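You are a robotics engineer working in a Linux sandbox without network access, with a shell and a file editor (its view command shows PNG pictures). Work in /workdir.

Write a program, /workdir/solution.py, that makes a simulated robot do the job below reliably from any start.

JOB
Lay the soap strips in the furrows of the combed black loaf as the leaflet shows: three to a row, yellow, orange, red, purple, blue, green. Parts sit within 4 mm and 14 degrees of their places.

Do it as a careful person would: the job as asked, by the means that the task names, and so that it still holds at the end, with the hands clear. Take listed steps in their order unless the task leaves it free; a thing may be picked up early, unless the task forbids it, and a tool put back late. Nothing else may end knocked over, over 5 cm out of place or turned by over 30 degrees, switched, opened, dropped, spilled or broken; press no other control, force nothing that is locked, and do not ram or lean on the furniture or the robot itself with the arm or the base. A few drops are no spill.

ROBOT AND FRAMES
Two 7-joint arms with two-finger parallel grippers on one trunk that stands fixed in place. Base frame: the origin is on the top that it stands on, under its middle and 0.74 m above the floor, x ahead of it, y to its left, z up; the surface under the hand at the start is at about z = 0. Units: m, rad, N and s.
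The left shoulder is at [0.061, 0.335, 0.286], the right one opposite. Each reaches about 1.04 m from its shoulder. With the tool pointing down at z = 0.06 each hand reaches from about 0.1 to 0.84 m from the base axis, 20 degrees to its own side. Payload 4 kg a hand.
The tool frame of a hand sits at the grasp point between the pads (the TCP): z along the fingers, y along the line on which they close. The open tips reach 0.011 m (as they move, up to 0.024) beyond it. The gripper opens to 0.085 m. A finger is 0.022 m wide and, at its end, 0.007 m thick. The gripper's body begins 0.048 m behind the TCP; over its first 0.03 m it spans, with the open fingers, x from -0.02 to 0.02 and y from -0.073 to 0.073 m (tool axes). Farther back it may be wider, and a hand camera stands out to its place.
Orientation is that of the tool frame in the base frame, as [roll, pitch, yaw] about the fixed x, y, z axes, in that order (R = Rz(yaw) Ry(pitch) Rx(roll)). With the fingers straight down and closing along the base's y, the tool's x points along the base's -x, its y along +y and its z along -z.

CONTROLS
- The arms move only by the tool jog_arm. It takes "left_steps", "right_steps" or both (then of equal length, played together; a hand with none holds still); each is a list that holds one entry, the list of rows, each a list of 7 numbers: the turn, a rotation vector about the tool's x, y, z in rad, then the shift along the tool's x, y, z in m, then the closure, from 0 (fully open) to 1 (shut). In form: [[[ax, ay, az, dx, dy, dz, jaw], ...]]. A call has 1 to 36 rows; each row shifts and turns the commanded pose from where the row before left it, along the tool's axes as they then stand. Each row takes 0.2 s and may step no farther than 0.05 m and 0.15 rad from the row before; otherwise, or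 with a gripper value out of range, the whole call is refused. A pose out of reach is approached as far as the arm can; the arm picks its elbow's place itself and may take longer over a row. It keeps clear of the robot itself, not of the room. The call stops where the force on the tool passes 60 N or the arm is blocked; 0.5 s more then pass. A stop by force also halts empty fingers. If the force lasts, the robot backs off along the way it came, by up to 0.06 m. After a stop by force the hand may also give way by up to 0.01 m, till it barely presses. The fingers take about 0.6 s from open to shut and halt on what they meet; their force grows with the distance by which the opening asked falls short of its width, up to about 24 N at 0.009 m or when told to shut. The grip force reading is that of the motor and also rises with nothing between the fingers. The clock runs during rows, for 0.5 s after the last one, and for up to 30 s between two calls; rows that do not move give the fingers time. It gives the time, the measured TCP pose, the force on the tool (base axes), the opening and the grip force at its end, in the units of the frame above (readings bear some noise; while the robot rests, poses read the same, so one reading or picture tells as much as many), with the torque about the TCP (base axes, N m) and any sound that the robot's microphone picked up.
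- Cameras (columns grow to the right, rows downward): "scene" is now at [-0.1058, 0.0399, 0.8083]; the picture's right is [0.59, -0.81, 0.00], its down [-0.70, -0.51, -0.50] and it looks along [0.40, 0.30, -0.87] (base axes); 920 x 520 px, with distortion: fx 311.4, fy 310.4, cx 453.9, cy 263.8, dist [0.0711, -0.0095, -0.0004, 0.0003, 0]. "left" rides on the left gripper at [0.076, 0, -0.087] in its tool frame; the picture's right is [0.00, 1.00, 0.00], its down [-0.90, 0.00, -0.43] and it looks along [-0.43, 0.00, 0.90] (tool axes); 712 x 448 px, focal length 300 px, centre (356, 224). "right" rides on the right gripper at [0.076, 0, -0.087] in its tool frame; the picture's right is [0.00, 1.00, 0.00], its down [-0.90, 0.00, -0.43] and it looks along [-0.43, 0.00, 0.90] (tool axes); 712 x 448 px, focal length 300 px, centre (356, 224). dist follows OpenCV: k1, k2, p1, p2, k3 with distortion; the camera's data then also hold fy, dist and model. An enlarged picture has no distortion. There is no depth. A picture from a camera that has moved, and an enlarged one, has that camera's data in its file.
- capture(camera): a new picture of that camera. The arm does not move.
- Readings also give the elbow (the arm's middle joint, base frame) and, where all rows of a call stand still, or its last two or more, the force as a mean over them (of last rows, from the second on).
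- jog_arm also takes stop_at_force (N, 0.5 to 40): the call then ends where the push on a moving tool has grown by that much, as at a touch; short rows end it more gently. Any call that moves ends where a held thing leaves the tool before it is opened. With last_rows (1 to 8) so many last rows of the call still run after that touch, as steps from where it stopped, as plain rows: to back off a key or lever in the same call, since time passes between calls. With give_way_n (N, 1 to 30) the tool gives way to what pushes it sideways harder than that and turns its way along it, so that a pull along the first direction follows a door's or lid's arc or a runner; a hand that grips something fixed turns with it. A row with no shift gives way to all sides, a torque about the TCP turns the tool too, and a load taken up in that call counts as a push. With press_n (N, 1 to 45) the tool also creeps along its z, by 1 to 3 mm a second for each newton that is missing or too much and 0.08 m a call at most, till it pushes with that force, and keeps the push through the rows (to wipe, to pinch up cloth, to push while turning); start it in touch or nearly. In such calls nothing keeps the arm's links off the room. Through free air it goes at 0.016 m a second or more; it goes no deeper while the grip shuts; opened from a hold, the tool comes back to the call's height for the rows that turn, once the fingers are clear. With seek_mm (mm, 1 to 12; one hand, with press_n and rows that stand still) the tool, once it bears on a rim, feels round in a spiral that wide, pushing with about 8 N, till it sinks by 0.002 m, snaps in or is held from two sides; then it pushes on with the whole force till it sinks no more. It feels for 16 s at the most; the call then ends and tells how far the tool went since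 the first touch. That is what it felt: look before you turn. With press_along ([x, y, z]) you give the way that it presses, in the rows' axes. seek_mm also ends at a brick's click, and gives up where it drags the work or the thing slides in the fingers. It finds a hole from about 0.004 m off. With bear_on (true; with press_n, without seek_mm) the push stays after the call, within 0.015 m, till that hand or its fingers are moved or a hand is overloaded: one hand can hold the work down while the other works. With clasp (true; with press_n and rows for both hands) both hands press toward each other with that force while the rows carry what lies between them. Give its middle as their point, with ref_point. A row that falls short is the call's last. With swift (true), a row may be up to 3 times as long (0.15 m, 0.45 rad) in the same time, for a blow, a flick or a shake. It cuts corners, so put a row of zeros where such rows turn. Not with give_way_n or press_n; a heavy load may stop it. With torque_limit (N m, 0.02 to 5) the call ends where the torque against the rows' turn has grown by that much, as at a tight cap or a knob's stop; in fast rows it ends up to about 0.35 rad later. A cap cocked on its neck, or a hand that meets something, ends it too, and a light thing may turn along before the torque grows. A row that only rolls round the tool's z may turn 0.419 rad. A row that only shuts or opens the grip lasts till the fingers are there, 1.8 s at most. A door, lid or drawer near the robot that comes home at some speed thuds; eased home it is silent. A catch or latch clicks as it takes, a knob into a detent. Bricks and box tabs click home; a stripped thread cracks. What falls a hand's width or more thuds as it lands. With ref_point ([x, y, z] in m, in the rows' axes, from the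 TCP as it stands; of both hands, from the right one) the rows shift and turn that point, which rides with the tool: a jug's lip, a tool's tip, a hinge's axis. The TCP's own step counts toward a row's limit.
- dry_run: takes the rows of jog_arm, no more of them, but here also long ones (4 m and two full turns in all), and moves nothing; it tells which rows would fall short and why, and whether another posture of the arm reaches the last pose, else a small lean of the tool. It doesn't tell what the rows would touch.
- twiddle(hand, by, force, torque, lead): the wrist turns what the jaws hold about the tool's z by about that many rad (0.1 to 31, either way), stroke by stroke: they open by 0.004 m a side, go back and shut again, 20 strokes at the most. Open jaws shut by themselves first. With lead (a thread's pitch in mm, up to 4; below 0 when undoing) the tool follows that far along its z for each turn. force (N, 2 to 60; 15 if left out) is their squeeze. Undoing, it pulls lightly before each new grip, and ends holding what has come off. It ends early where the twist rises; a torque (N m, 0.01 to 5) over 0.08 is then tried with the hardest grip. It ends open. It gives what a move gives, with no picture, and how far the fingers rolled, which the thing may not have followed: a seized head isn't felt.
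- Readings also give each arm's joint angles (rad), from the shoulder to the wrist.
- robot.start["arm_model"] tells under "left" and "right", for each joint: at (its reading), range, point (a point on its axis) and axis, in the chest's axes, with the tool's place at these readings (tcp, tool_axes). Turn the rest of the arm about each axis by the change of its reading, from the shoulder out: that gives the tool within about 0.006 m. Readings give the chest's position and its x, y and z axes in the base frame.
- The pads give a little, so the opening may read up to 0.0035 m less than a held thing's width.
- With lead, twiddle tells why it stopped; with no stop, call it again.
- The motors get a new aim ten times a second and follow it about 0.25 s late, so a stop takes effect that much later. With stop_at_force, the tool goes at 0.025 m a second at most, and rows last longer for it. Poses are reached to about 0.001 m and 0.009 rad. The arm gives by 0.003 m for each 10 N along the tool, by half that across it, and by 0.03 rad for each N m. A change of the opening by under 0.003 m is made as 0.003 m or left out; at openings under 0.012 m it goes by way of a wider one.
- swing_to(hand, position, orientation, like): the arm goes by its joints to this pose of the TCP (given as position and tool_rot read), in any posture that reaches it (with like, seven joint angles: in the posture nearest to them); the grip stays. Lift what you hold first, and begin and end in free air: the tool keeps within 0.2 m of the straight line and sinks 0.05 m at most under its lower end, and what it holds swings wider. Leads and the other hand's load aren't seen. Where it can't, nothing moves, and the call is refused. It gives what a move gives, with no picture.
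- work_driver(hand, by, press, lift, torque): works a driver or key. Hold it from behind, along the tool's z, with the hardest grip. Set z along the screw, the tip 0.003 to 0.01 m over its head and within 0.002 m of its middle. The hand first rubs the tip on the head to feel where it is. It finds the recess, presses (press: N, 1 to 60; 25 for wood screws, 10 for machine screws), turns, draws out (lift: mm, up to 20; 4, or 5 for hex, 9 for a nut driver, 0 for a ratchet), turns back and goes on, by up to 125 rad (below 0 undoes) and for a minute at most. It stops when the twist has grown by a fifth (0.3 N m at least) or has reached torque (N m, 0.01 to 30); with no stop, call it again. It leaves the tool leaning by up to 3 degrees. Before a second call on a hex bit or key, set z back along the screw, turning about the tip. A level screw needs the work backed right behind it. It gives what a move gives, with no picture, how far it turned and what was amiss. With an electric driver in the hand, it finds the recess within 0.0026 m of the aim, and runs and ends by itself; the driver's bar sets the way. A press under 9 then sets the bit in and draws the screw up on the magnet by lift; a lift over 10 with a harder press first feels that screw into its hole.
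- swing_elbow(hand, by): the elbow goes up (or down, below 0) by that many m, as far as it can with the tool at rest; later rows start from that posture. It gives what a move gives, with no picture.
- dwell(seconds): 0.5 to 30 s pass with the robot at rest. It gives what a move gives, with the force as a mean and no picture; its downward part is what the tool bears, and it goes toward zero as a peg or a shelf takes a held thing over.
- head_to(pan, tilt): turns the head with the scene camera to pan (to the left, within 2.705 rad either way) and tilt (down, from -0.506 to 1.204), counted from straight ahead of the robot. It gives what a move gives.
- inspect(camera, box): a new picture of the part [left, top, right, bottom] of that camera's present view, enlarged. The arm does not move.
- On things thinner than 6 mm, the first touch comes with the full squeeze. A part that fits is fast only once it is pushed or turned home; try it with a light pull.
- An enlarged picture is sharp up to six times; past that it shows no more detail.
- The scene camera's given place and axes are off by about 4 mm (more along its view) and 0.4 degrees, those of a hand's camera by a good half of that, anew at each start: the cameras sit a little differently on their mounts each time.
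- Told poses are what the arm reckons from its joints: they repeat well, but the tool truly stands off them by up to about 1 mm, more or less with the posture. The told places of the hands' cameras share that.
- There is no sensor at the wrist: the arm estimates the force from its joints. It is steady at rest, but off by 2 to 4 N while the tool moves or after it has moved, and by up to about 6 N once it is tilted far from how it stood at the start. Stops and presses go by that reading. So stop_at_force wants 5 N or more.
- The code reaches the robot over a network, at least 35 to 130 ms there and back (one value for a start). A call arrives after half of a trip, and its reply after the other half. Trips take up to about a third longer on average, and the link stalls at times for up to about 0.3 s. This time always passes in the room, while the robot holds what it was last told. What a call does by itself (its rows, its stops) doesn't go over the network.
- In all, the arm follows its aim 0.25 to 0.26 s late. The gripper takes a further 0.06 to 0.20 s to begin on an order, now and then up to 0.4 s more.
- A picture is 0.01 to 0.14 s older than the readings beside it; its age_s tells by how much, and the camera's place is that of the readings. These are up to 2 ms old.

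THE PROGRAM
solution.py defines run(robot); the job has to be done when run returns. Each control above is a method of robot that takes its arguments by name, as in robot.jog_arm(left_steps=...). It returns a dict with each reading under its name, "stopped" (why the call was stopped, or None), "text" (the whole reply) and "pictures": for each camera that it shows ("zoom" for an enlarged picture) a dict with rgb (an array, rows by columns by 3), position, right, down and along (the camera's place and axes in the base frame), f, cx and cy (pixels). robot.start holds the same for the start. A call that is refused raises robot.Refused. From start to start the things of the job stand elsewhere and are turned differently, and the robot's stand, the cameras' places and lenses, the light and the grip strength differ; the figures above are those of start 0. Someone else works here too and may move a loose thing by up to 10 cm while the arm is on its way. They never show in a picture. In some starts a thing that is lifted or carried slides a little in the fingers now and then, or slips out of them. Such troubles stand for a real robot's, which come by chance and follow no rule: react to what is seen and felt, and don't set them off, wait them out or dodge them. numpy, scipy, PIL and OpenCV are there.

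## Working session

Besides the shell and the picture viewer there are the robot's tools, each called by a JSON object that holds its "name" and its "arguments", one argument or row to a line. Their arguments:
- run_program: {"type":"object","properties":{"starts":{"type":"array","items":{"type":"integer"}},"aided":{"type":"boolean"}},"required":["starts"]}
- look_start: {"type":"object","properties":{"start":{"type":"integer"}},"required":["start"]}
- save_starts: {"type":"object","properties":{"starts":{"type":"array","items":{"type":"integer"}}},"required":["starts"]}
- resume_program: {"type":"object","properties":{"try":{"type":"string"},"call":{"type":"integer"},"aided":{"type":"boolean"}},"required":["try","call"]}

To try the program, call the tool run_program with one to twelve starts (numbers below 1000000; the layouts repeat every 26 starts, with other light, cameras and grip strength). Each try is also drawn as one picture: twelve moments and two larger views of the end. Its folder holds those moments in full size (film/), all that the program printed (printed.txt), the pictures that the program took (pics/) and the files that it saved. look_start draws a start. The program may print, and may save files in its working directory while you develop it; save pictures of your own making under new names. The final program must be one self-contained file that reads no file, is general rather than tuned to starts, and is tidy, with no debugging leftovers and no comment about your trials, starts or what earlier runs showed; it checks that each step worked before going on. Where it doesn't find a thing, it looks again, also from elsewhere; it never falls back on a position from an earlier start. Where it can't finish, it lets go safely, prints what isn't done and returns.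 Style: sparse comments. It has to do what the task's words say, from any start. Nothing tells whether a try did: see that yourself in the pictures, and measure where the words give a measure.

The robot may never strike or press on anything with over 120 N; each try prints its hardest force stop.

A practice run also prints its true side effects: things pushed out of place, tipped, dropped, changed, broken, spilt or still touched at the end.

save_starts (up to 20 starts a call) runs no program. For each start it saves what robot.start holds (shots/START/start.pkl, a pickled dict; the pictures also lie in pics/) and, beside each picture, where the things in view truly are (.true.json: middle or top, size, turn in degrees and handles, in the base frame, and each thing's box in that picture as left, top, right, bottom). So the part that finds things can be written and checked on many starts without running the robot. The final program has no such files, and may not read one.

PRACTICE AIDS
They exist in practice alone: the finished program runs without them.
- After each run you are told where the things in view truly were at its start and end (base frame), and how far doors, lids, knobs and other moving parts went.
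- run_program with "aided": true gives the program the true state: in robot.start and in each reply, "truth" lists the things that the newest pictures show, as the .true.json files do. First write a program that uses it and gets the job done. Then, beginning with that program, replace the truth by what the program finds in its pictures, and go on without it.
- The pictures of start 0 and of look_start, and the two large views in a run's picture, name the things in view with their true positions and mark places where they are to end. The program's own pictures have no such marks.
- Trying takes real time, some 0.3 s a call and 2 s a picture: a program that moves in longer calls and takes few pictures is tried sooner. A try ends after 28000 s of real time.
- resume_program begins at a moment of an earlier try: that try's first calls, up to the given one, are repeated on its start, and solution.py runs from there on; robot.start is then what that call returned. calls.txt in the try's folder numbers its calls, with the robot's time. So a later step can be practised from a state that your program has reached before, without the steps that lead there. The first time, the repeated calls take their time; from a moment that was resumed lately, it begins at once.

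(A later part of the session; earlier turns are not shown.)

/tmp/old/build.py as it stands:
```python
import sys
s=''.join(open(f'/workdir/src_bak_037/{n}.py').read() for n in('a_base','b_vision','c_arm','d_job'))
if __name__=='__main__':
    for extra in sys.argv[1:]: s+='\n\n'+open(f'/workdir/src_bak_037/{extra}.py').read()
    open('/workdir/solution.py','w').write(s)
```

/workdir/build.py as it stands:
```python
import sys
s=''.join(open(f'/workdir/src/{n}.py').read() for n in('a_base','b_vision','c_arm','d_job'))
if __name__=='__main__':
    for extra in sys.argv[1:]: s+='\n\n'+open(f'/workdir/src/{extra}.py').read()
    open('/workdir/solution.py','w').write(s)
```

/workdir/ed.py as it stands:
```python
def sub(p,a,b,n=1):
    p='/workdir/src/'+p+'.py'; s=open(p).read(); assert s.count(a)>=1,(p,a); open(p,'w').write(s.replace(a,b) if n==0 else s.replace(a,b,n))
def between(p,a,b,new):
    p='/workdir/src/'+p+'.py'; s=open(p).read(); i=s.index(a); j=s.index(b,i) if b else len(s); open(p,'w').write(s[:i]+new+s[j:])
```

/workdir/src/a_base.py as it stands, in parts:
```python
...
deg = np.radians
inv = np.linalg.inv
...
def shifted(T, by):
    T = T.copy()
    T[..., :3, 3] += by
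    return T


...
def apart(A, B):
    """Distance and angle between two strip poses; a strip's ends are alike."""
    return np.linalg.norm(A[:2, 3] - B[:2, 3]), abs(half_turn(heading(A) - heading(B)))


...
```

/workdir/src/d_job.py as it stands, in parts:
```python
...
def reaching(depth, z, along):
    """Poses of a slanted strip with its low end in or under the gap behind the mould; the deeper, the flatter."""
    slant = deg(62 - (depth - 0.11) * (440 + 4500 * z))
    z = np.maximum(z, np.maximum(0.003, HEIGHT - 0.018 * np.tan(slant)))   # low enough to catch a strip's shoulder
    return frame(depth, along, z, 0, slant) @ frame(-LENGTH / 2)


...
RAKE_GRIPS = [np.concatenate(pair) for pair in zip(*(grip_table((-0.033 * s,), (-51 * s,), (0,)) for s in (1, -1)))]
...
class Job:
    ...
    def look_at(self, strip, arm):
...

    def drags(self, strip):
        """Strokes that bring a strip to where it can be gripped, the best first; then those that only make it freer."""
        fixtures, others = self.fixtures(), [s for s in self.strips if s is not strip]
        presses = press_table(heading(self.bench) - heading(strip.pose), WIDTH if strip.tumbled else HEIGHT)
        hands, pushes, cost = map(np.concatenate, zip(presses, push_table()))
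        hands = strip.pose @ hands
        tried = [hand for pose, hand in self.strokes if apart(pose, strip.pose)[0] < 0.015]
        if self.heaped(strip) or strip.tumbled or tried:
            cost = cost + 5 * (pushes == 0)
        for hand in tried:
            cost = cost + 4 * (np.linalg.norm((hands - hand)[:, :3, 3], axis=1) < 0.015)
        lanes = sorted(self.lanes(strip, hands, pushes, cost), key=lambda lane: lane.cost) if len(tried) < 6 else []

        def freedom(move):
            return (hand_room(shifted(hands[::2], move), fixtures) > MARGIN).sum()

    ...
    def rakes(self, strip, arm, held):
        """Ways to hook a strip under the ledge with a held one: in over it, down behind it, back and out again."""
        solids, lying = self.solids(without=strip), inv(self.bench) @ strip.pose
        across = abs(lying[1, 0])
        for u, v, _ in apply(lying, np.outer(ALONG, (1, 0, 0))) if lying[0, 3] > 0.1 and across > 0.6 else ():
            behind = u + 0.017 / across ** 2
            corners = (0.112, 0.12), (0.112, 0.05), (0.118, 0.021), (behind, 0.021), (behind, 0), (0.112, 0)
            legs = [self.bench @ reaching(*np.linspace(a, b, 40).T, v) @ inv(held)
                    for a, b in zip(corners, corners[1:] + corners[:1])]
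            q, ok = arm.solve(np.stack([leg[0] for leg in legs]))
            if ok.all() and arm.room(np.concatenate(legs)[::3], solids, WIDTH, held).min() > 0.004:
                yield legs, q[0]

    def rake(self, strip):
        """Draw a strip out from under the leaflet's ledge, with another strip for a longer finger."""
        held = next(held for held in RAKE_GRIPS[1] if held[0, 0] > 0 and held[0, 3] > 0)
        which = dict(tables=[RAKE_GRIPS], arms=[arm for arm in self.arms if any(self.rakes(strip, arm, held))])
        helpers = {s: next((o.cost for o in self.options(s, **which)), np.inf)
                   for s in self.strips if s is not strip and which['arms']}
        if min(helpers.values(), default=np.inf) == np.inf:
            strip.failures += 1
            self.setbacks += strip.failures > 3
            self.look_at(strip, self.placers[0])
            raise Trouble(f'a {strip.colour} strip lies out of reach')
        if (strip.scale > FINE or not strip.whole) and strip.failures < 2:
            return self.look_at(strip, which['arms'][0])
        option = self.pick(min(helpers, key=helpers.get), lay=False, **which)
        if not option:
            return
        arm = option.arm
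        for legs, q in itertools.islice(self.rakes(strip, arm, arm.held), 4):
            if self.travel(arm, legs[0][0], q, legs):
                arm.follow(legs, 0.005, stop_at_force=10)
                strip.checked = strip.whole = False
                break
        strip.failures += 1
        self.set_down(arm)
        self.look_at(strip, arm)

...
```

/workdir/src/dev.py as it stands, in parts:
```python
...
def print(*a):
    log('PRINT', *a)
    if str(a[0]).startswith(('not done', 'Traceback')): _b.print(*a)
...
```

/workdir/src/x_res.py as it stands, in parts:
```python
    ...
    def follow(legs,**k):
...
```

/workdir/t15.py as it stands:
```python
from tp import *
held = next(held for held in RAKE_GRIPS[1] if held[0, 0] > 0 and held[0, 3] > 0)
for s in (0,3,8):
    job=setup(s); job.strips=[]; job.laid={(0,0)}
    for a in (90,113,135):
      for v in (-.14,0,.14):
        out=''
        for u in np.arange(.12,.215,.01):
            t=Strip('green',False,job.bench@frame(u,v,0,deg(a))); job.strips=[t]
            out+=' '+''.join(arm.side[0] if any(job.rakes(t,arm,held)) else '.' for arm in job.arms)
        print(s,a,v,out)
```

```bash
cd /workdir && python - <<'EOF'
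from ed import *
sub('d_job',"slant = deg(62 - (depth - 0.11) * (440 + 4500 * z))","slant = deg(59 - (depth - 0.11) * (410 + 3500 * z))")
sub('d_job',"corners = (0.112, 0.12), (0.112, 0.05), (0.118, 0.021), (behind, 0.021), (behind, 0), (0.112, 0)","corners = (0.11, 0.12), (0.11, 0.05), (0.118, 0.021), (behind, 0.021), (behind, 0), (0.115, 0)")
sub('d_job',"""        which = dict(tables=[RAKE_GRIPS], arms=[arm for arm in self.arms if any(self.rakes(strip, arm, held))])
""","""        arms = [arm for arm in self.arms if len(self.tried(strip)) < 6 and any(self.rakes(strip, arm, held))]
        which = dict(tables=[RAKE_GRIPS], arms=arms)
""")
sub('d_job',"for s in self.strips if s is not strip and which['arms']}","for s in self.strips if s is not strip and arms}")
sub('d_job',"return self.look_at(strip, which['arms'][0])","return self.look_at(strip, arms[0])")
sub('d_job',"""                arm.follow(legs, 0.005, stop_at_force=10)
                strip.checked = strip.whole = False
""","""                self.strokes.append((strip.pose, legs[0][0]))
                arm.follow(legs, 0.005, stop_at_force=10)
                strip.pose = shifted(strip.pose, (0.107 - (inv(self.bench) @ strip.pose)[0, 3]) * self.bench[:3, 0])
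                strip.checked = strip.whole = False
""")
sub('d_job',"        tried = [hand for pose, hand in self.strokes if apart(pose, strip.pose)[0] < 0.015]\n","        tried = self.tried(strip)\n")
sub('d_job',"    def drags(self, strip):",'''    def tried(self, strip):
        """Where the hand was in the strokes already made on a strip at this place."""
        return [hand for pose, hand in self.strokes if apart(pose, strip.pose)[0] < 0.015]

    def drags(self, strip):''')
EOF
python build.py; python t15.py | awk 'NR%3==2'; grep -n "def rake(" -A36 src/d_job.py
```

```text
0 90 0  l. l. l. l. l. l. .. .. .. ..
0 113 0  l. l. l. l. l. l. l. .. .. ..
0 135 0  l. l. l. l. l. l. l. .. .. ..
3 90 0  l. l. l. .. .. .. .. .. .. ..
3 113 0  l. l. l. l. .. .. .. .. .. ..
3 135 0  l. l. l. l. .. .. .. .. .. ..
8 90 0  lr lr lr lr lr lr lr .. .. ..
8 113 0  lr lr lr lr lr lr lr lr .. ..
8 135 0  lr lr lr lr lr lr lr lr .. ..
775:    def rake(self, strip):
776-        """Draw a strip out from under the leaflet's ledge, with another strip for a longer finger."""
777-        held = next(held for held in RAKE_GRIPS[1] if held[0, 0] > 0 and held[0, 3] > 0)
778-        arms = [arm for arm in self.arms if len(self.tried(strip)) < 6 and any(self.rakes(strip, arm, held))]
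779-        which = dict(tables=[RAKE_GRIPS], arms=arms)
780-        helpers = {s: next((o.cost for o in self.options(s, **which)), np.inf)
781-                   for s in self.strips if s is not strip and arms}
782-        if min(helpers.values(), default=np.inf) == np.inf:
783-            strip.failures += 1
784-            self.setbacks += strip.failures > 3
785-            self.look_at(strip, self.placers[0])
786-            raise Trouble(f'a {strip.colour} strip lies out of reach')
787-        if (strip.scale > FINE or not strip.whole) and strip.failures < 2:
788-            return self.look_at(strip, arms[0])
789-        option = self.pick(min(helpers, key=helpers.get), lay=False, **which)
790-        if not option:
791-            return
792-        arm = option.arm
793-        for legs, q in itertools.islice(self.rakes(strip, arm, arm.held), 4):
794-            if self.travel(arm, legs[0][0], q, legs):
795-                self.strokes.append((strip.pose, legs[0][0]))
796-                arm.follow(legs, 0.005, stop_at_force=10)
797-                strip.pose = shifted(strip.pose, (0.107 - (inv(self.bench) @ strip.pose)[0, 3]) * self.bench[:3, 0])
798-                strip.checked = strip.whole = False
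799-                break
800-        strip.failures += 1
801-        self.set_down(arm)
802-        self.look_at(strip, arm)
803-
804-    # -- the strips on the loaf
805-
806-    def hover_over(self, pose):
807-        """Bring a hand over a strip on the loaf, ready to look at it, press on it or grip it."""
808-        hovers = np.stack([overhead(pose), overhead(pose @ FLIP)])
809-        for arm in sorted(self.placers, key=self.reluctance):
810-            q, ok = arm.solve(hovers)
811-            for i in np.argsort(arm.effort(q)):
```

```bash
cd /workdir && (timeout 560 python t2.py 1 40 > /tmp/a.txt 2>&1 &  timeout 560 python t2.py 7 40 > /tmp/b.txt 2>&1; wait); cat /tmp/a.txt /tmp/b.txt; awk '{n=substr($0,2,4)+0} n>=175 && n<=222' runs/039_start34/log.txt | cut -c1-120 | grep -v "None"; awk '{n=substr($0,2,4)+0} n>=163 && n<=222' runs/039_start138/log.txt | cut -c1-120 | grep -v "None"
```

```text
1 {'drag': 25, 'drag drag': 8, 'rake': 6, 'push': 1} cpu 2.7 6.0
7 NONE -0.075 -0.024 85 -> [-0.075 -0.024]
7 NONE -0.012 0.171 -3 -> [-0.012  0.171]
7 {'push': 3, 'drag': 29, 'drag drag': 5, 'rake': 1, 'NONE': 2} cpu 3.0 17.6
[ 175  302.6] look_at green(0.556,0.156,87) right
[ 175  302.6] pick green(0.500,0.155,91)
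[ 175  302.6] drag green(0.500,0.155,91)
[ 183  327.3] pick green(0.492,0.170,91)
[ 183  327.3] drag green(0.492,0.170,91)
[ 191  345.8] pick green(0.493,0.151,91)
[ 191  345.8] drag green(0.493,0.151,91)
[ 191  345.8] pick purple(0.478,0.351,179)
[ 191  345.8] park right
[ 201  371.3]   -> <left direct=False gap=0 w=0.0128 at=0.030 p=0 r=0> held [0.03 0.  ] q [-0.511  0.525 -0.63   1.97   
[ 201  371.3] set_down left list
[ 208  383.3] pick green(0.493,0.151,91)
[ 208  383.3] drag green(0.493,0.151,91)
[ 208  383.3] look_at green(0.493,0.151,91) left
[ 211  392.6] pick green(0.490,0.152,91)
[ 211  392.6] drag green(0.490,0.152,91)
[ 220  424.4] forget green(0.484,0.311,91)
[ 220  424.4] pick green(0.556,0.156,87)
[ 220  424.4] drag green(0.556,0.156,87)
[ 220  424.4] rake green(0.556,0.156,87)
[ 220  424.4] pick red(0.327,-0.190,180)
[ 163  261.0] look_at green(0.559,0.152,84) right
[ 163  261.0] pick green(0.499,0.155,82)
[ 163  261.0] drag green(0.499,0.155,82)
[ 163  261.0] pick purple(0.477,0.351,180)
[ 163  261.0] park right
[ 164  261.0]    dry: right hand would fall short: row 1, 2, 3, 4, 5, 6, 7 (row 1: the arm would meet the other arm; sho
[ 174  286.9]   -> <left direct=False gap=0 w=0.0129 at=0.030 p=0 r=0> held [0.03 0.  ] q [-0.688  0.634 -0.922  1.962  
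[ 174  286.9] set_down left list
[ 181  299.6] pick green(0.498,0.154,83)
[ 181  299.6] drag green(0.498,0.154,83)
[ 181  299.6] look_at green(0.498,0.154,83) left
[ 184  307.6] pick green(0.497,0.158,82)
[ 184  307.6] drag green(0.497,0.158,82)
[ 194  340.2] forget green(0.497,0.318,82)
[ 194  340.2] pick green(0.496,0.262,82)
[ 194  340.2] drag green(0.496,0.262,82)
[ 202  356.2] forget green(0.496,0.322,82)
[ 202  356.2] pick green(0.499,0.275,82)
[ 202  356.2] drag green(0.499,0.275,82)
[ 211  380.3] forget green(0.505,0.315,82)
[ 211  380.3] pick green(0.499,0.276,81)
[ 211  380.3] drag green(0.499,0.276,81)
[ 220  404.1] pick green(0.497,0.299,82)
```

```bash
cd /workdir && python - <<'EOF'
from ed import *
sub('d_job',"""                self.strokes.append((strip.pose, legs[0][0]))
""","""                self.strokes.append((strip.pose, legs[0][0]))
                self.tumbled.add(strip.colour)
                strip.tumbled = True
""")
EOF
cat src/b_vision.py; python -c "
print([(s,s%26) for s in range(130,160)])"
```

```text
# ---------------------------------------------------------------- pictures

def correction(mount):
    return frame(*mount[:3], *mount[3:6])


def camera_pose(picture):
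    T = frame(*picture['position'])
    T[:3, :3] = Rotation.from_matrix(np.array([picture[k] for k in ('right', 'down', 'along')]).T).as_matrix()
    return T


class View:
    """A picture with its camera. A hand camera's told place is corrected by mount."""

    def __init__(self, picture, tool=np.eye(4), mount=np.zeros(6), opening=None):
        self.rgb = np.asarray(picture['rgb']).astype(np.float32)
        self.height, self.width = self.rgb.shape[:2]
        self.focal = np.array([picture['f'], picture.get('fy', picture['f'])])
        self.middle = np.array([picture['cx'], picture['cy']]) - 0.5
        self.dist = picture.get('dist')
        self.tool, self.on_tool = tool, inv(tool) @ camera_pose(picture)
        self.remount(mount)
        self.hand = np.zeros((self.height, self.width), np.uint8)
        if opening is not None:
            self.draw_hand(opening)

    def remount(self, mount):
        self.T = self.tool @ CAMERA @ correction(mount) @ inv(CAMERA) @ self.on_tool
        self.eye = self.T[:3, 3]

    def project(self, points):
        local = (points - self.eye) @ self.T[:3, :3]
        flat = local[..., :2] / np.maximum(local[..., 2:], 1e-3)
        if self.dist is not None:
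            r2 = (flat ** 2).sum(-1, keepdims=True).clip(0, 4)
            flat = flat * (1 + self.dist[0] * r2 + self.dist[1] * r2 ** 2 + self.dist[4] * r2 ** 3)
        return flat * self.focal + self.middle

    def on_plane(self, pixels, z):
        flat = (pixels - self.middle) / self.focal
        rays = np.concatenate([flat, np.ones_like(flat[..., :1])], -1) @ self.T[:3, :3].T
        return self.eye + rays * (self.eye[2] - z) / np.maximum(-rays[..., 2:], 0.02)

    def sample(self, image, pose, xs, ys, z):
        """An image's values over a grid in a frame, one row for each x."""
        x, y = np.meshgrid(xs, ys, indexing='ij')
        pixels = self.project(apply(pose, np.stack([x, y, np.full_like(x, z)], -1)))
        return map_coordinates(image.astype(np.float32), pixels[..., ::-1].transpose(2, 0, 1), order=1)

    def silhouette(self, points, grow=0):
        mask = np.zeros_like(self.hand)
        corners = np.round(self.project(points).clip(-3000, 3000)).astype(np.int32)
        cv2.fillConvexPoly(mask, cv2.convexHull(corners), 1)
        return cv2.dilate(mask, np.ones((2 * grow + 1,) * 2, np.uint8)) > 0

    def draw_hand(self, opening):
        sections = finger_sections(opening)[:-1]
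        for a, b, side in zip([*sections[:-1]] * 2, [*sections[1:]] * 2, np.repeat((-1, 1), 5)):
            corners = [(sx * s[0], side * y, s[3]) for s in (a, b) for sx in (-1, 1) for y in s[1:3]]
            self.hand |= self.silhouette(apply(self.tool, corners), 4)
        self.hand |= self.silhouette(apply(self.tool, rectangle((0.02, 0.07), (-0.05, -0.08))), 4)

    def shows(self, points, solids=(), border=6, pad=0.001):
        u, v = np.round(self.project(points).clip(-1, 5000)).astype(int).T
        inside = (u >= border) & (u < self.width - border) & (v >= border) & (v < self.height - border)
        inside[inside] = self.hand[v[inside], u[inside]] == 0
        for s in solids:
            inside &= ~s.blocks(self.eye, points - self.eye, pad)
        return inside

    def hidden(self, solids, z):
        """Pixels where the plane at height z is covered by the hand or a solid."""
        u, v = np.meshgrid(np.arange(0.5, self.width, 2), np.arange(0.5, self.height, 2))
        rays = (self.on_plane(np.stack([u, v], -1), z) - self.eye).astype(np.float32)
        mask = np.linalg.norm(rays, axis=-1) > 0.75
        for s in solids:
            mask[~mask] = s.blocks(self.eye, rays[~mask], 0.003)
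        mask = cv2.resize(mask.astype(np.uint8), (self.width, self.height), interpolation=cv2.INTER_NEAREST)
        mask[[0, -1]] = mask[:, [0, -1]] = 1
        return (mask | self.hand) > 0

    def cast(self):
        """The colour of grey things in this picture."""
        pixels = self.rgb[::4, ::4].reshape(-1, 3)
        top, low = pixels.max(1), pixels.min(1)
        grey = pixels[(top > 70) & (top < 235) & (top - low < 0.3 * top)]
        return np.median(grey / grey.mean(1, keepdims=True), 0) if len(grey) > 200 else np.ones(3)

    def balance(self, cast):
        hsv = cv2.cvtColor((self.rgb / cast).astype(np.float32), cv2.COLOR_RGB2HSV)
        self.hue, self.value = (hsv[..., 0] + 40) % 360 - 40, hsv[..., 2]
        self.saturation = np.minimum(hsv[..., 1], cv2.cvtColor(self.rgb, cv2.COLOR_RGB2HSV)[..., 1] + 0.03)

    def mask(self, colour, slack=5):
        low, high = COLOURS[colour]
        mask = (self.hue > low - slack) & (self.hue < high + slack) & (self.saturation > 0.27)
        mask &= self.saturation * self.value > 14
        return cv2.medianBlur(mask.astype(np.uint8), 3) > 0

    def glazed(self, colour):
        """The mask with the highlights inside it filled."""
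        mask, size = self.mask(colour), 1 + 2 * int(0.003 * self.focal[0] / (self.eye[2] - RIM_Z))
        closed = cv2.morphologyEx(mask.astype(np.uint8), cv2.MORPH_CLOSE, np.ones((size, size))) > 0
        return mask | closed & (self.value > 150) & (self.saturation < 0.4)

    def chroma(self, colour):
        return self.mask(colour) * self.saturation * self.value


def spot_mould(view, centre, reach, yaws):
    """Best match of a crimson ring round something that is not bare bench: score, pose."""
    step = 0.002
    xs, ys = (np.arange(c - r - 0.17, c + r + 0.17, step) for c, r in zip(centre, reach))
    points = np.stack([*np.meshgrid(xs, ys, indexing='ij'), np.full((len(xs), len(ys)), RIM_Z)], -1)
    u, v = view.project(points).astype(np.float32).transpose(2, 0, 1)
    top = cv2.remap(view.rgb / view.cast().astype(np.float32), u, v, cv2.INTER_LINEAR) + 4
    r, g, b = top.transpose(2, 0, 1)
    known = top.max(2) > 4.5
    crimson = (np.clip(((r - g) / r - 0.25) / 0.25, 0, 1) * (b > 0.9 * g)).astype(np.float32)
    filling = (known & (crimson < 0.3) & ((top.max(2) < 90) | (top.min(2) < 0.6 * top.max(2)))).astype(np.float32)
    x, y = np.meshgrid(*[np.arange(-85, 86) * step] * 2, indexing='ij')
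    best = (-np.inf, None)
    for yaw in yaws:
        a, c = np.abs(x * np.cos(yaw) + y * np.sin(yaw)), np.abs(y * np.cos(yaw) - x * np.sin(yaw))
        beyond = np.maximum(a - RIM_OUTER[0], c - RIM_OUTER[1])
        ring, inside, outside = (m / m.sum() for m in (
            (beyond < 0) & (beyond > -0.007), beyond < -0.012, (beyond > 0.001) & (beyond < 0.006)))
        score = cv2.filter2D(crimson, -1, ring - inside - 0.5 * outside) + cv2.filter2D(filling, -1, inside)
        score = score[85:-85, 85:-85]
        i, j = np.unravel_index(score.argmax(), score.shape)
        if score[i, j] > best[0]:
            best = (score[i, j], frame(xs[i + 85], ys[j + 85], yaw=yaw))
    return best


def rim_samples():
    points, normals = [], []
    for (a, b), outward in ((RIM_OUTER, 1), (RIM_INNER, -1)):
        for s in (-1, 1):
            points += [(s * a, y, RIM_Z) for y in np.linspace(-0.14, 0.14, 60)]
            points += [(x, s * b, RIM_Z) for x in np.linspace(-0.038, 0.038, 30)]
            normals += [(s * outward, 0, 0)] * 60 + [(0, s * outward, 0)] * 30
    return np.array(points), np.array(normals, float)


RIM_POINTS, RIM_NORMALS = rim_samples()


def rim_edges(view, mould, window):
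    """Look for the rim's edges where they stand free against what lies below."""
    points, normals = apply(mould, RIM_POINTS), RIM_NORMALS @ mould[:3, :3].T
    sight = view.eye - points
    which = np.flatnonzero(view.shows(points, handle_solids(mould), 10) & ((sight * normals).sum(1) < 0)
                           & (np.linalg.norm(sight, axis=1) < 2.2 * sight[:, 2]))
    points, normals = points[which], normals[which]
    pixels = view.project(points)
    along = view.project(points + 0.001 * np.cross([0, 0, 1], normals)) - pixels
    across = along[:, ::-1] * [1, -1] / np.linalg.norm(along, axis=1, keepdims=True)
    span = ((view.project(points + window * normals) - pixels) * across).sum(1, keepdims=True)
    across, span = across * np.sign(span), np.maximum(np.abs(span), 2.5)
    trial = pixels[:, None] + (span * np.linspace(-1, 1, 81))[..., None] * across[:, None]
    redness = cv2.GaussianBlur(view.rgb[..., 0] - view.rgb[..., 1], (0, 0), 0.7)
    inner, outer = (map_coordinates(redness, (trial + k * across[:, None])[..., ::-1].transpose(2, 0, 1), order=1)
                    for k in (-1, 1))
    drop = inner - outer
    at = drop.argmax(1)
    found = (drop.max(1, initial=0) > 12) & (at > 0) & (at < 80)
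    return SimpleNamespace(points=RIM_POINTS[which][found], pixels=trial[np.arange(len(at)), at][found],
                           across=across[found], expected=which, found=which[found])


def fit_rim(views, mould, mount=None, windows=(0.005, 0.002)):
    """Refine the mould's pose, and the camera's mount if given, on the rim's edges.

    Returns the pose, the mount, and for the long sides and the ends: how many edge points should show,
    and the share of them that agree.
    """
    x = np.zeros(3) if mount is None else np.r_[0, 0, 0, mount]
    spread = np.array([0.01, 0.01, 0.03] + [0.003] * 3 + [0.004] * 3)[:len(x)]

    def placed(x):
        for view in views if mount is not None else ():
            view.remount(x[3:])
        return mould @ frame(x[0], x[1], yaw=x[2])

    def misses(x):
        pose = placed(x)
        return np.concatenate([((v.project(apply(pose, e.points)) - e.pixels) * e.across).sum(1)
                               for v, e in zip(views, edges)] + [x / spread])

    for window in windows:
        pose = placed(x)
        edges = [rim_edges(view, pose, window) for view in views]
        x = least_squares(misses, x, loss='cauchy', f_scale=0.6, x_scale=1e-3).x
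    agreeing = np.concatenate([e.found for e in edges])[np.abs(misses(x)[:-len(x)]) < 1.3]
    showing = np.concatenate([e.expected for e in edges])
    expected, agree = (np.abs(RIM_NORMALS[i, :2]).sum(0) for i in (showing, agreeing))
    return placed(x), x[3:], expected, agree / np.maximum(expected, 1)


class Outline:
    """The extremes of a mask in many directions; those that touch hidden pixels are only bounds."""

    def __init__(self, view, mask, hidden, pose):
        self.view, self.mask, self.hidden = view, mask, hidden
        edge = np.vstack(cv2.findContours(mask.astype(np.uint8), cv2.RETR_EXTERNAL, cv2.CHAIN_APPROX_NONE)[0])[:, 0]
        cut = cv2.dilate(hidden.astype(np.uint8), np.ones((5, 5), np.uint8))[edge[:, 1], edge[:, 0]] > 0
        ends = view.project(apply(pose, SPINE[[0, -1]]))
        angles = np.arctan2(*(ends[1] - ends[0])[::-1]) + deg(
            np.add.outer((0, 180), (-12, 0, 12, 30, 55, 75, 84, 90, 96, 105, 125, 150)).ravel())
        self.ways = np.stack([np.cos(angles), np.sin(angles)])
        extent = edge @ self.ways
        self.bound = extent[cut].max(0, initial=-np.inf) > extent.max(0) - 1
        self.extent = extent.max(0) + 0.5
        self.scale = np.linalg.norm(pose[:3, 3] - view.eye) / view.focal[0]

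    def misses(self, pose, grow):
        over = ((self.view.project(apply(pose, SHAPE)) @ self.ways).max(0) + grow - self.extent) * self.scale
        return np.where(self.bound, np.minimum(over, 0), over)


def fit_strip(outlines, start):
    """Fit a strip to its outlines: level at the given height from one, freely from several."""
    prior = np.array([0.0006, 0.003, 0.003, 0.003, 0.003, 0.0003])[:4 if len(outlines) == 1 else 6]

    def placed(x):
        _, along, across, yaw, z, pitch = np.r_[x, 0, 0][:6]
        return start @ frame(along, across, z, yaw, pitch)

    def misses(x):
        return np.concatenate([o.misses(placed(x), x[0]) for o in outlines] + [x * prior])

    fit = least_squares(misses, 0 * prior, loss='soft_l1', f_scale=0.001,
                        x_scale=(1, 1e-3, 1e-3, 0.02, 1e-3, 0.02)[:len(prior)])
    pose, first = placed(fit.x), outlines[0]
    model = first.view.silhouette(apply(pose, SHAPE))
    shown = (model & ~first.hidden).sum()
    error = np.sqrt((fit.fun[:-len(prior)] ** 2).sum() / max(sum((~o.bound).sum() for o in outlines), 1))
    return SimpleNamespace(pose=pose, error=error, scale=first.scale, ends=(~first.bound[[1, 13]]).sum(),
                           shown=shown / max(model.sum(), 1), filled=(model & first.mask).sum() / max(shown, 1))


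def strip_ends(view, colour, pose):
    """How far a strip's two ends stand off along its axis, the +x end first; nan where none shows."""
    chroma, pixels = view.chroma(colour), view.project(apply(pose, SHAPE))
    axis = np.diff(view.project(apply(pose, SPINE[[0, -1]])), axis=0)[0]
    steps, offsets = np.arange(-0.018, 0.02, 0.0002), []
    for sign in (1, -1):
        x, _, z = SHAPE[np.argmax(sign * pixels @ axis)]
        # the colour fades a millimetre short of the rounded end
        band = view.sample(chroma, pose, x + sign * (steps - 0.001), np.linspace(-0.0055, 0.0055, 15), z)
        profile = np.percentile(band, 80, axis=1)
        inside = profile > np.maximum(0.55 * maximum_filter1d(profile, 21, origin=10), 4)
        offsets.append(sign * min(steps[:-1][inside[:-1] & ~inside[1:]], key=abs, default=np.nan))
    return np.array(offsets)


def slide(view, colour, pose):
    """How far a strip lies along its axis from this pose; nan if its ends do not tell."""
    ends = strip_ends(view, colour, pose)
    if abs(ends[0] - ends[1]) < 0.003:
        return ends.mean()
    return 0.0 if (abs(ends) < 0.002).any() else np.nan


def covers(view, colour, pose):
    band = view.sample(view.glazed(colour), pose, np.linspace(-0.04, 0.04, 41), np.linspace(-0.004, 0.004, 9), 0.011)
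    return band.mean() > 0.55


def posture(view, colour, pose):
    """Which way up a strip lies, from an enlarged picture taken from above.

    Its top is lumpy and its underside flat. So when it leans or lies on its side it looks wider,
    with one wavy and one straight edge, and upside down its upper face is not dappled.
    """
    xs, ys = np.arange(-0.04, 0.04, 0.00025), np.arange(-0.013, 0.013, 0.0001)
    chroma = view.sample(view.chroma(colour), pose, xs, ys, HEIGHT / 2)
    inside = chroma > 0.3 * median_filter(chroma[:, abs(ys) < 0.007].max(1), 21)[:, None]
    inside = cv2.morphologyEx(inside.astype(np.uint8), cv2.MORPH_OPEN, np.ones((5, 5)))
    edges = np.array([gaussian_filter(median_filter(ys[::s][inside[:, ::s].argmax(1)], 9), 3) for s in (1, -1)])
    waves = np.array([np.abs(e - np.polyval(np.polyfit(xs, e, 1), xs)).mean() for e in edges]) + 1e-6
    face = np.log(30 + view.sample(view.rgb.min(2), pose, xs, np.arange(-0.004, 0.004, 0.00025), 0.013))
    dapple = np.percentile(np.abs(gaussian_filter(face, (3, 8)) - gaussian_filter(face, 8)), 75)
    lopsided, width = waves.max() / waves.min(), np.median(edges[1] - edges[0])
    rolled = lopsided > 2.8 or lopsided > 1.6 and width > 0.0128
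    return SimpleNamespace(rolled=rolled, upright=not rolled and dapple > 0.023, on_side=lopsided > 2.8,
                           aside=edges.mean(), top=np.sign(waves[1] - waves[0] + 1e-9) * pose[:3, 1])


def blobs(view, colour, mask):
    joined = cv2.morphologyEx(mask.astype(np.uint8), cv2.MORPH_CLOSE, np.ones((3, 3), np.uint8))
    _, labels, stats, _ = cv2.connectedComponentsWithStats(joined)
    low, high = COLOURS[colour]
    for label in np.flatnonzero(stats[1:, cv2.CC_STAT_AREA] > 40) + 1:
        blob = (labels == label) & mask
        if low < np.median(view.hue[blob]) <= high:
            yield blob


def footprint(view, blob, z):
    """Rough pose, length and width of what a blob shows, if that lies at height z."""
    flat = view.on_plane(np.argwhere(blob)[:, ::-1].astype(float), z + HEIGHT / 2)[:, :2]
    middle, sides, angle = cv2.minAreaRect(flat.astype(np.float32) * 1000)
    yaw = deg(angle if sides[0] > sides[1] else angle + 90)
    return frame(middle[0] / 1000, middle[1] / 1000, z, yaw), max(sides) / 1000, min(sides) / 1000


def bars(view, blob, rough):
    """The straight parts of a blob of strips that touch one another, each with its rough pose."""
    poses, steps = rough @ frame(yaw=deg(np.arange(0, 180, 4))), np.arange(-0.11, 0.11, 0.002)
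    rest, parts = blob, []
    while rest.sum() > 0.12 * blob.sum() and len(parts) < 3:
        tops = [view.sample(2 * rest + blob, pose, steps, steps, HEIGHT / 2) for pose in poses]
        scores = np.array([cv2.blur(top, (7, 47)) - 0.7 * cv2.blur(top, (11, 51)) for top in tops])
        k, i, j = np.unravel_index(scores.argmax(), scores.shape)
        pose = poses[k] @ frame(steps[i], steps[j])
        parts.append((blob & view.silhouette(apply(pose, SHAPE * (1.15, 1.25, 1)), 1), pose))
        rest = rest & ~parts[-1][0]
    return parts if len(parts) > 1 and rest.sum() <= 0.12 * blob.sum() else []


def strips_in(view, blob, hidden, touching, tumbled):
    """The strips that a blob of one colour shows. One that may be propped up on something fits less well."""
    def fitted(outline, pose, touching):
        fit = fit_strip([outline], pose)
        mostly = touching and footprint(view, outline.mask, 0)[1] > 0.07
        fit.whole = fit.ends == 2 and fit.shown > 0.85 or mostly and fit.scale < FINE
        allowed = (0.0025 if touching or tumbled else 0.0012) + 1.2 * fit.scale
        return [fit] if fit.error < allowed and fit.filled > 0.5 and (fit.ends or mostly) else []

    rough, length, width = footprint(view, blob, 0)
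    area = blob.sum() / max(view.silhouette(apply(rough, SHAPE)).sum(), 1)
    several = area < 3.6 and length < 0.22 and (area > 1.3 or area > 0.8 and width > 0.024)
    parts = bars(view, blob, rough) if several else []
    shared = sum(part for part, _ in parts) > 1
    fits = [fit for part, pose in parts if (part & ~shared).sum() > 40
            for fit in fitted(Outline(view, part & ~shared, hidden | shared | blob & ~part, pose), pose, True)]
    if len(fits) < 2 and 0.028 < length < 0.135 and 0.006 < width < 0.045:
        return fitted(Outline(view, blob, hidden, rough), rough, touching) or fits
    return fits


def find_strips(view, hidden, tumbled=()):
    """Strips on the bench, as if they all lay flat on it."""
    found, box = [], np.ones((5, 5), np.uint8)
    cores = {c: cv2.morphologyEx(np.uint8(view.mask(c, 0) & ~hidden), cv2.MORPH_OPEN, box) for c in COLOURS}
    _, heaps = cv2.connectedComponents(cv2.dilate(sum(cores.values()), box))
    for colour in COLOURS:
        others, groups = cv2.dilate(sum(cores.values()) - cores[colour], box), {}
        beside = cv2.dilate(others, box) > 0
        for blob in blobs(view, colour, view.mask(colour) & ~hidden & ~(beside & (cores[colour] == 0))):
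            groups.setdefault(heaps[blob].max(), []).append(blob)
        for pieces in groups.values():
            joined = np.any(pieces, 0)   # a strip under another shows in pieces
            setting = hidden | beside & ~joined, others[joined].any(), colour in tumbled
            fits = strips_in(view, joined, *setting)
            if not fits and len(pieces) > 1:
                fits = [fit for piece in pieces for fit in strips_in(view, piece, *setting)]
            for fit in fits:
                fit.colour = colour
            found += fits
    return found


def find_astray(views, colour, mould, seats):
    """The pose of a strip that lies on the loaf or its rim, apart from those in the given seats."""
    outlines, rough = [], None
    for view in views:
        hidden = view.hand > 0
        for seat in seats:
            hidden |= view.silhouette(apply(seat, SHAPE), 2)
        for z in (FLOOR_Z, RIM_Z) if colour == 'red' else ():   # the mould is nearly red too
            hidden |= ~view.silhouette(apply(mould, rectangle(np.subtract(RIM_INNER, 0.0015), z)))
        mask = view.glazed(colour) & ~hidden & view.silhouette(apply(mould, rectangle((0.09, 0.19), (0.09, 0.12))))
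        loaf = view.silhouette(apply(mould, rectangle(RIM_OUTER, (RIM_Z, 0.115))))
        speck = 1 + 2 * int(0.0028 * view.focal[0] / (view.eye[2] - RIM_Z))
        mask = cv2.morphologyEx(cv2.morphologyEx(mask.astype(np.uint8), cv2.MORPH_CLOSE, np.ones((3, 3))),
                                cv2.MORPH_OPEN, np.ones((speck, speck))) > 0
        blob = max(blobs(view, colour, mask), key=lambda blob: (blob & loaf).sum(), default=mask & False)
        if not (blob & loaf).any() or footprint(view, blob, RIM_Z)[1] < 0.028:
            return None
        rough = footprint(view, blob, FLOOR_Z + 0.004)[0] if rough is None else rough
        outlines.append(Outline(view, blob, hidden, rough))
    fit = fit_strip(outlines, rough)
    return fit.pose if fit.pose[2, 3] > 0.07 and fit.error < 0.006 else None
[(130, 0), (131, 1), (132, 2), (133, 3), (134, 4), (135, 5), (136, 6), (137, 7), (138, 8), (139, 9), (140, 10), (141, 11), (142, 12), (143, 13), (144, 14), (145, 15), (146, 16), (147, 17), (148, 18), (149, 19), (150, 20), (151, 21), (152, 22), (153, 23), (154, 24), (155, 25), (156, 0), (157, 1), (158, 2), (159, 3)]
```

```bash
cd /workdir && python build.py dev && wc -l solution.py src/*.py
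```

```text
  2005 solution.py
   245 src/a_base.py
   388 src/b_vision.py
   193 src/c_arm.py
  1068 src/d_job.py
   109 src/dev.py
    90 src/x_drop.py
    70 src/x_fault.py
    47 src/x_hand.py
    36 src/x_heap.py
    49 src/x_mend.py
    42 src/x_probe.py
    30 src/x_rake.py
    24 src/x_res.py
    65 src/x_roll.py
     1 src/x_short.py
    18 src/x_slip.py
    76 src/x_turn.py
  4556 total
```

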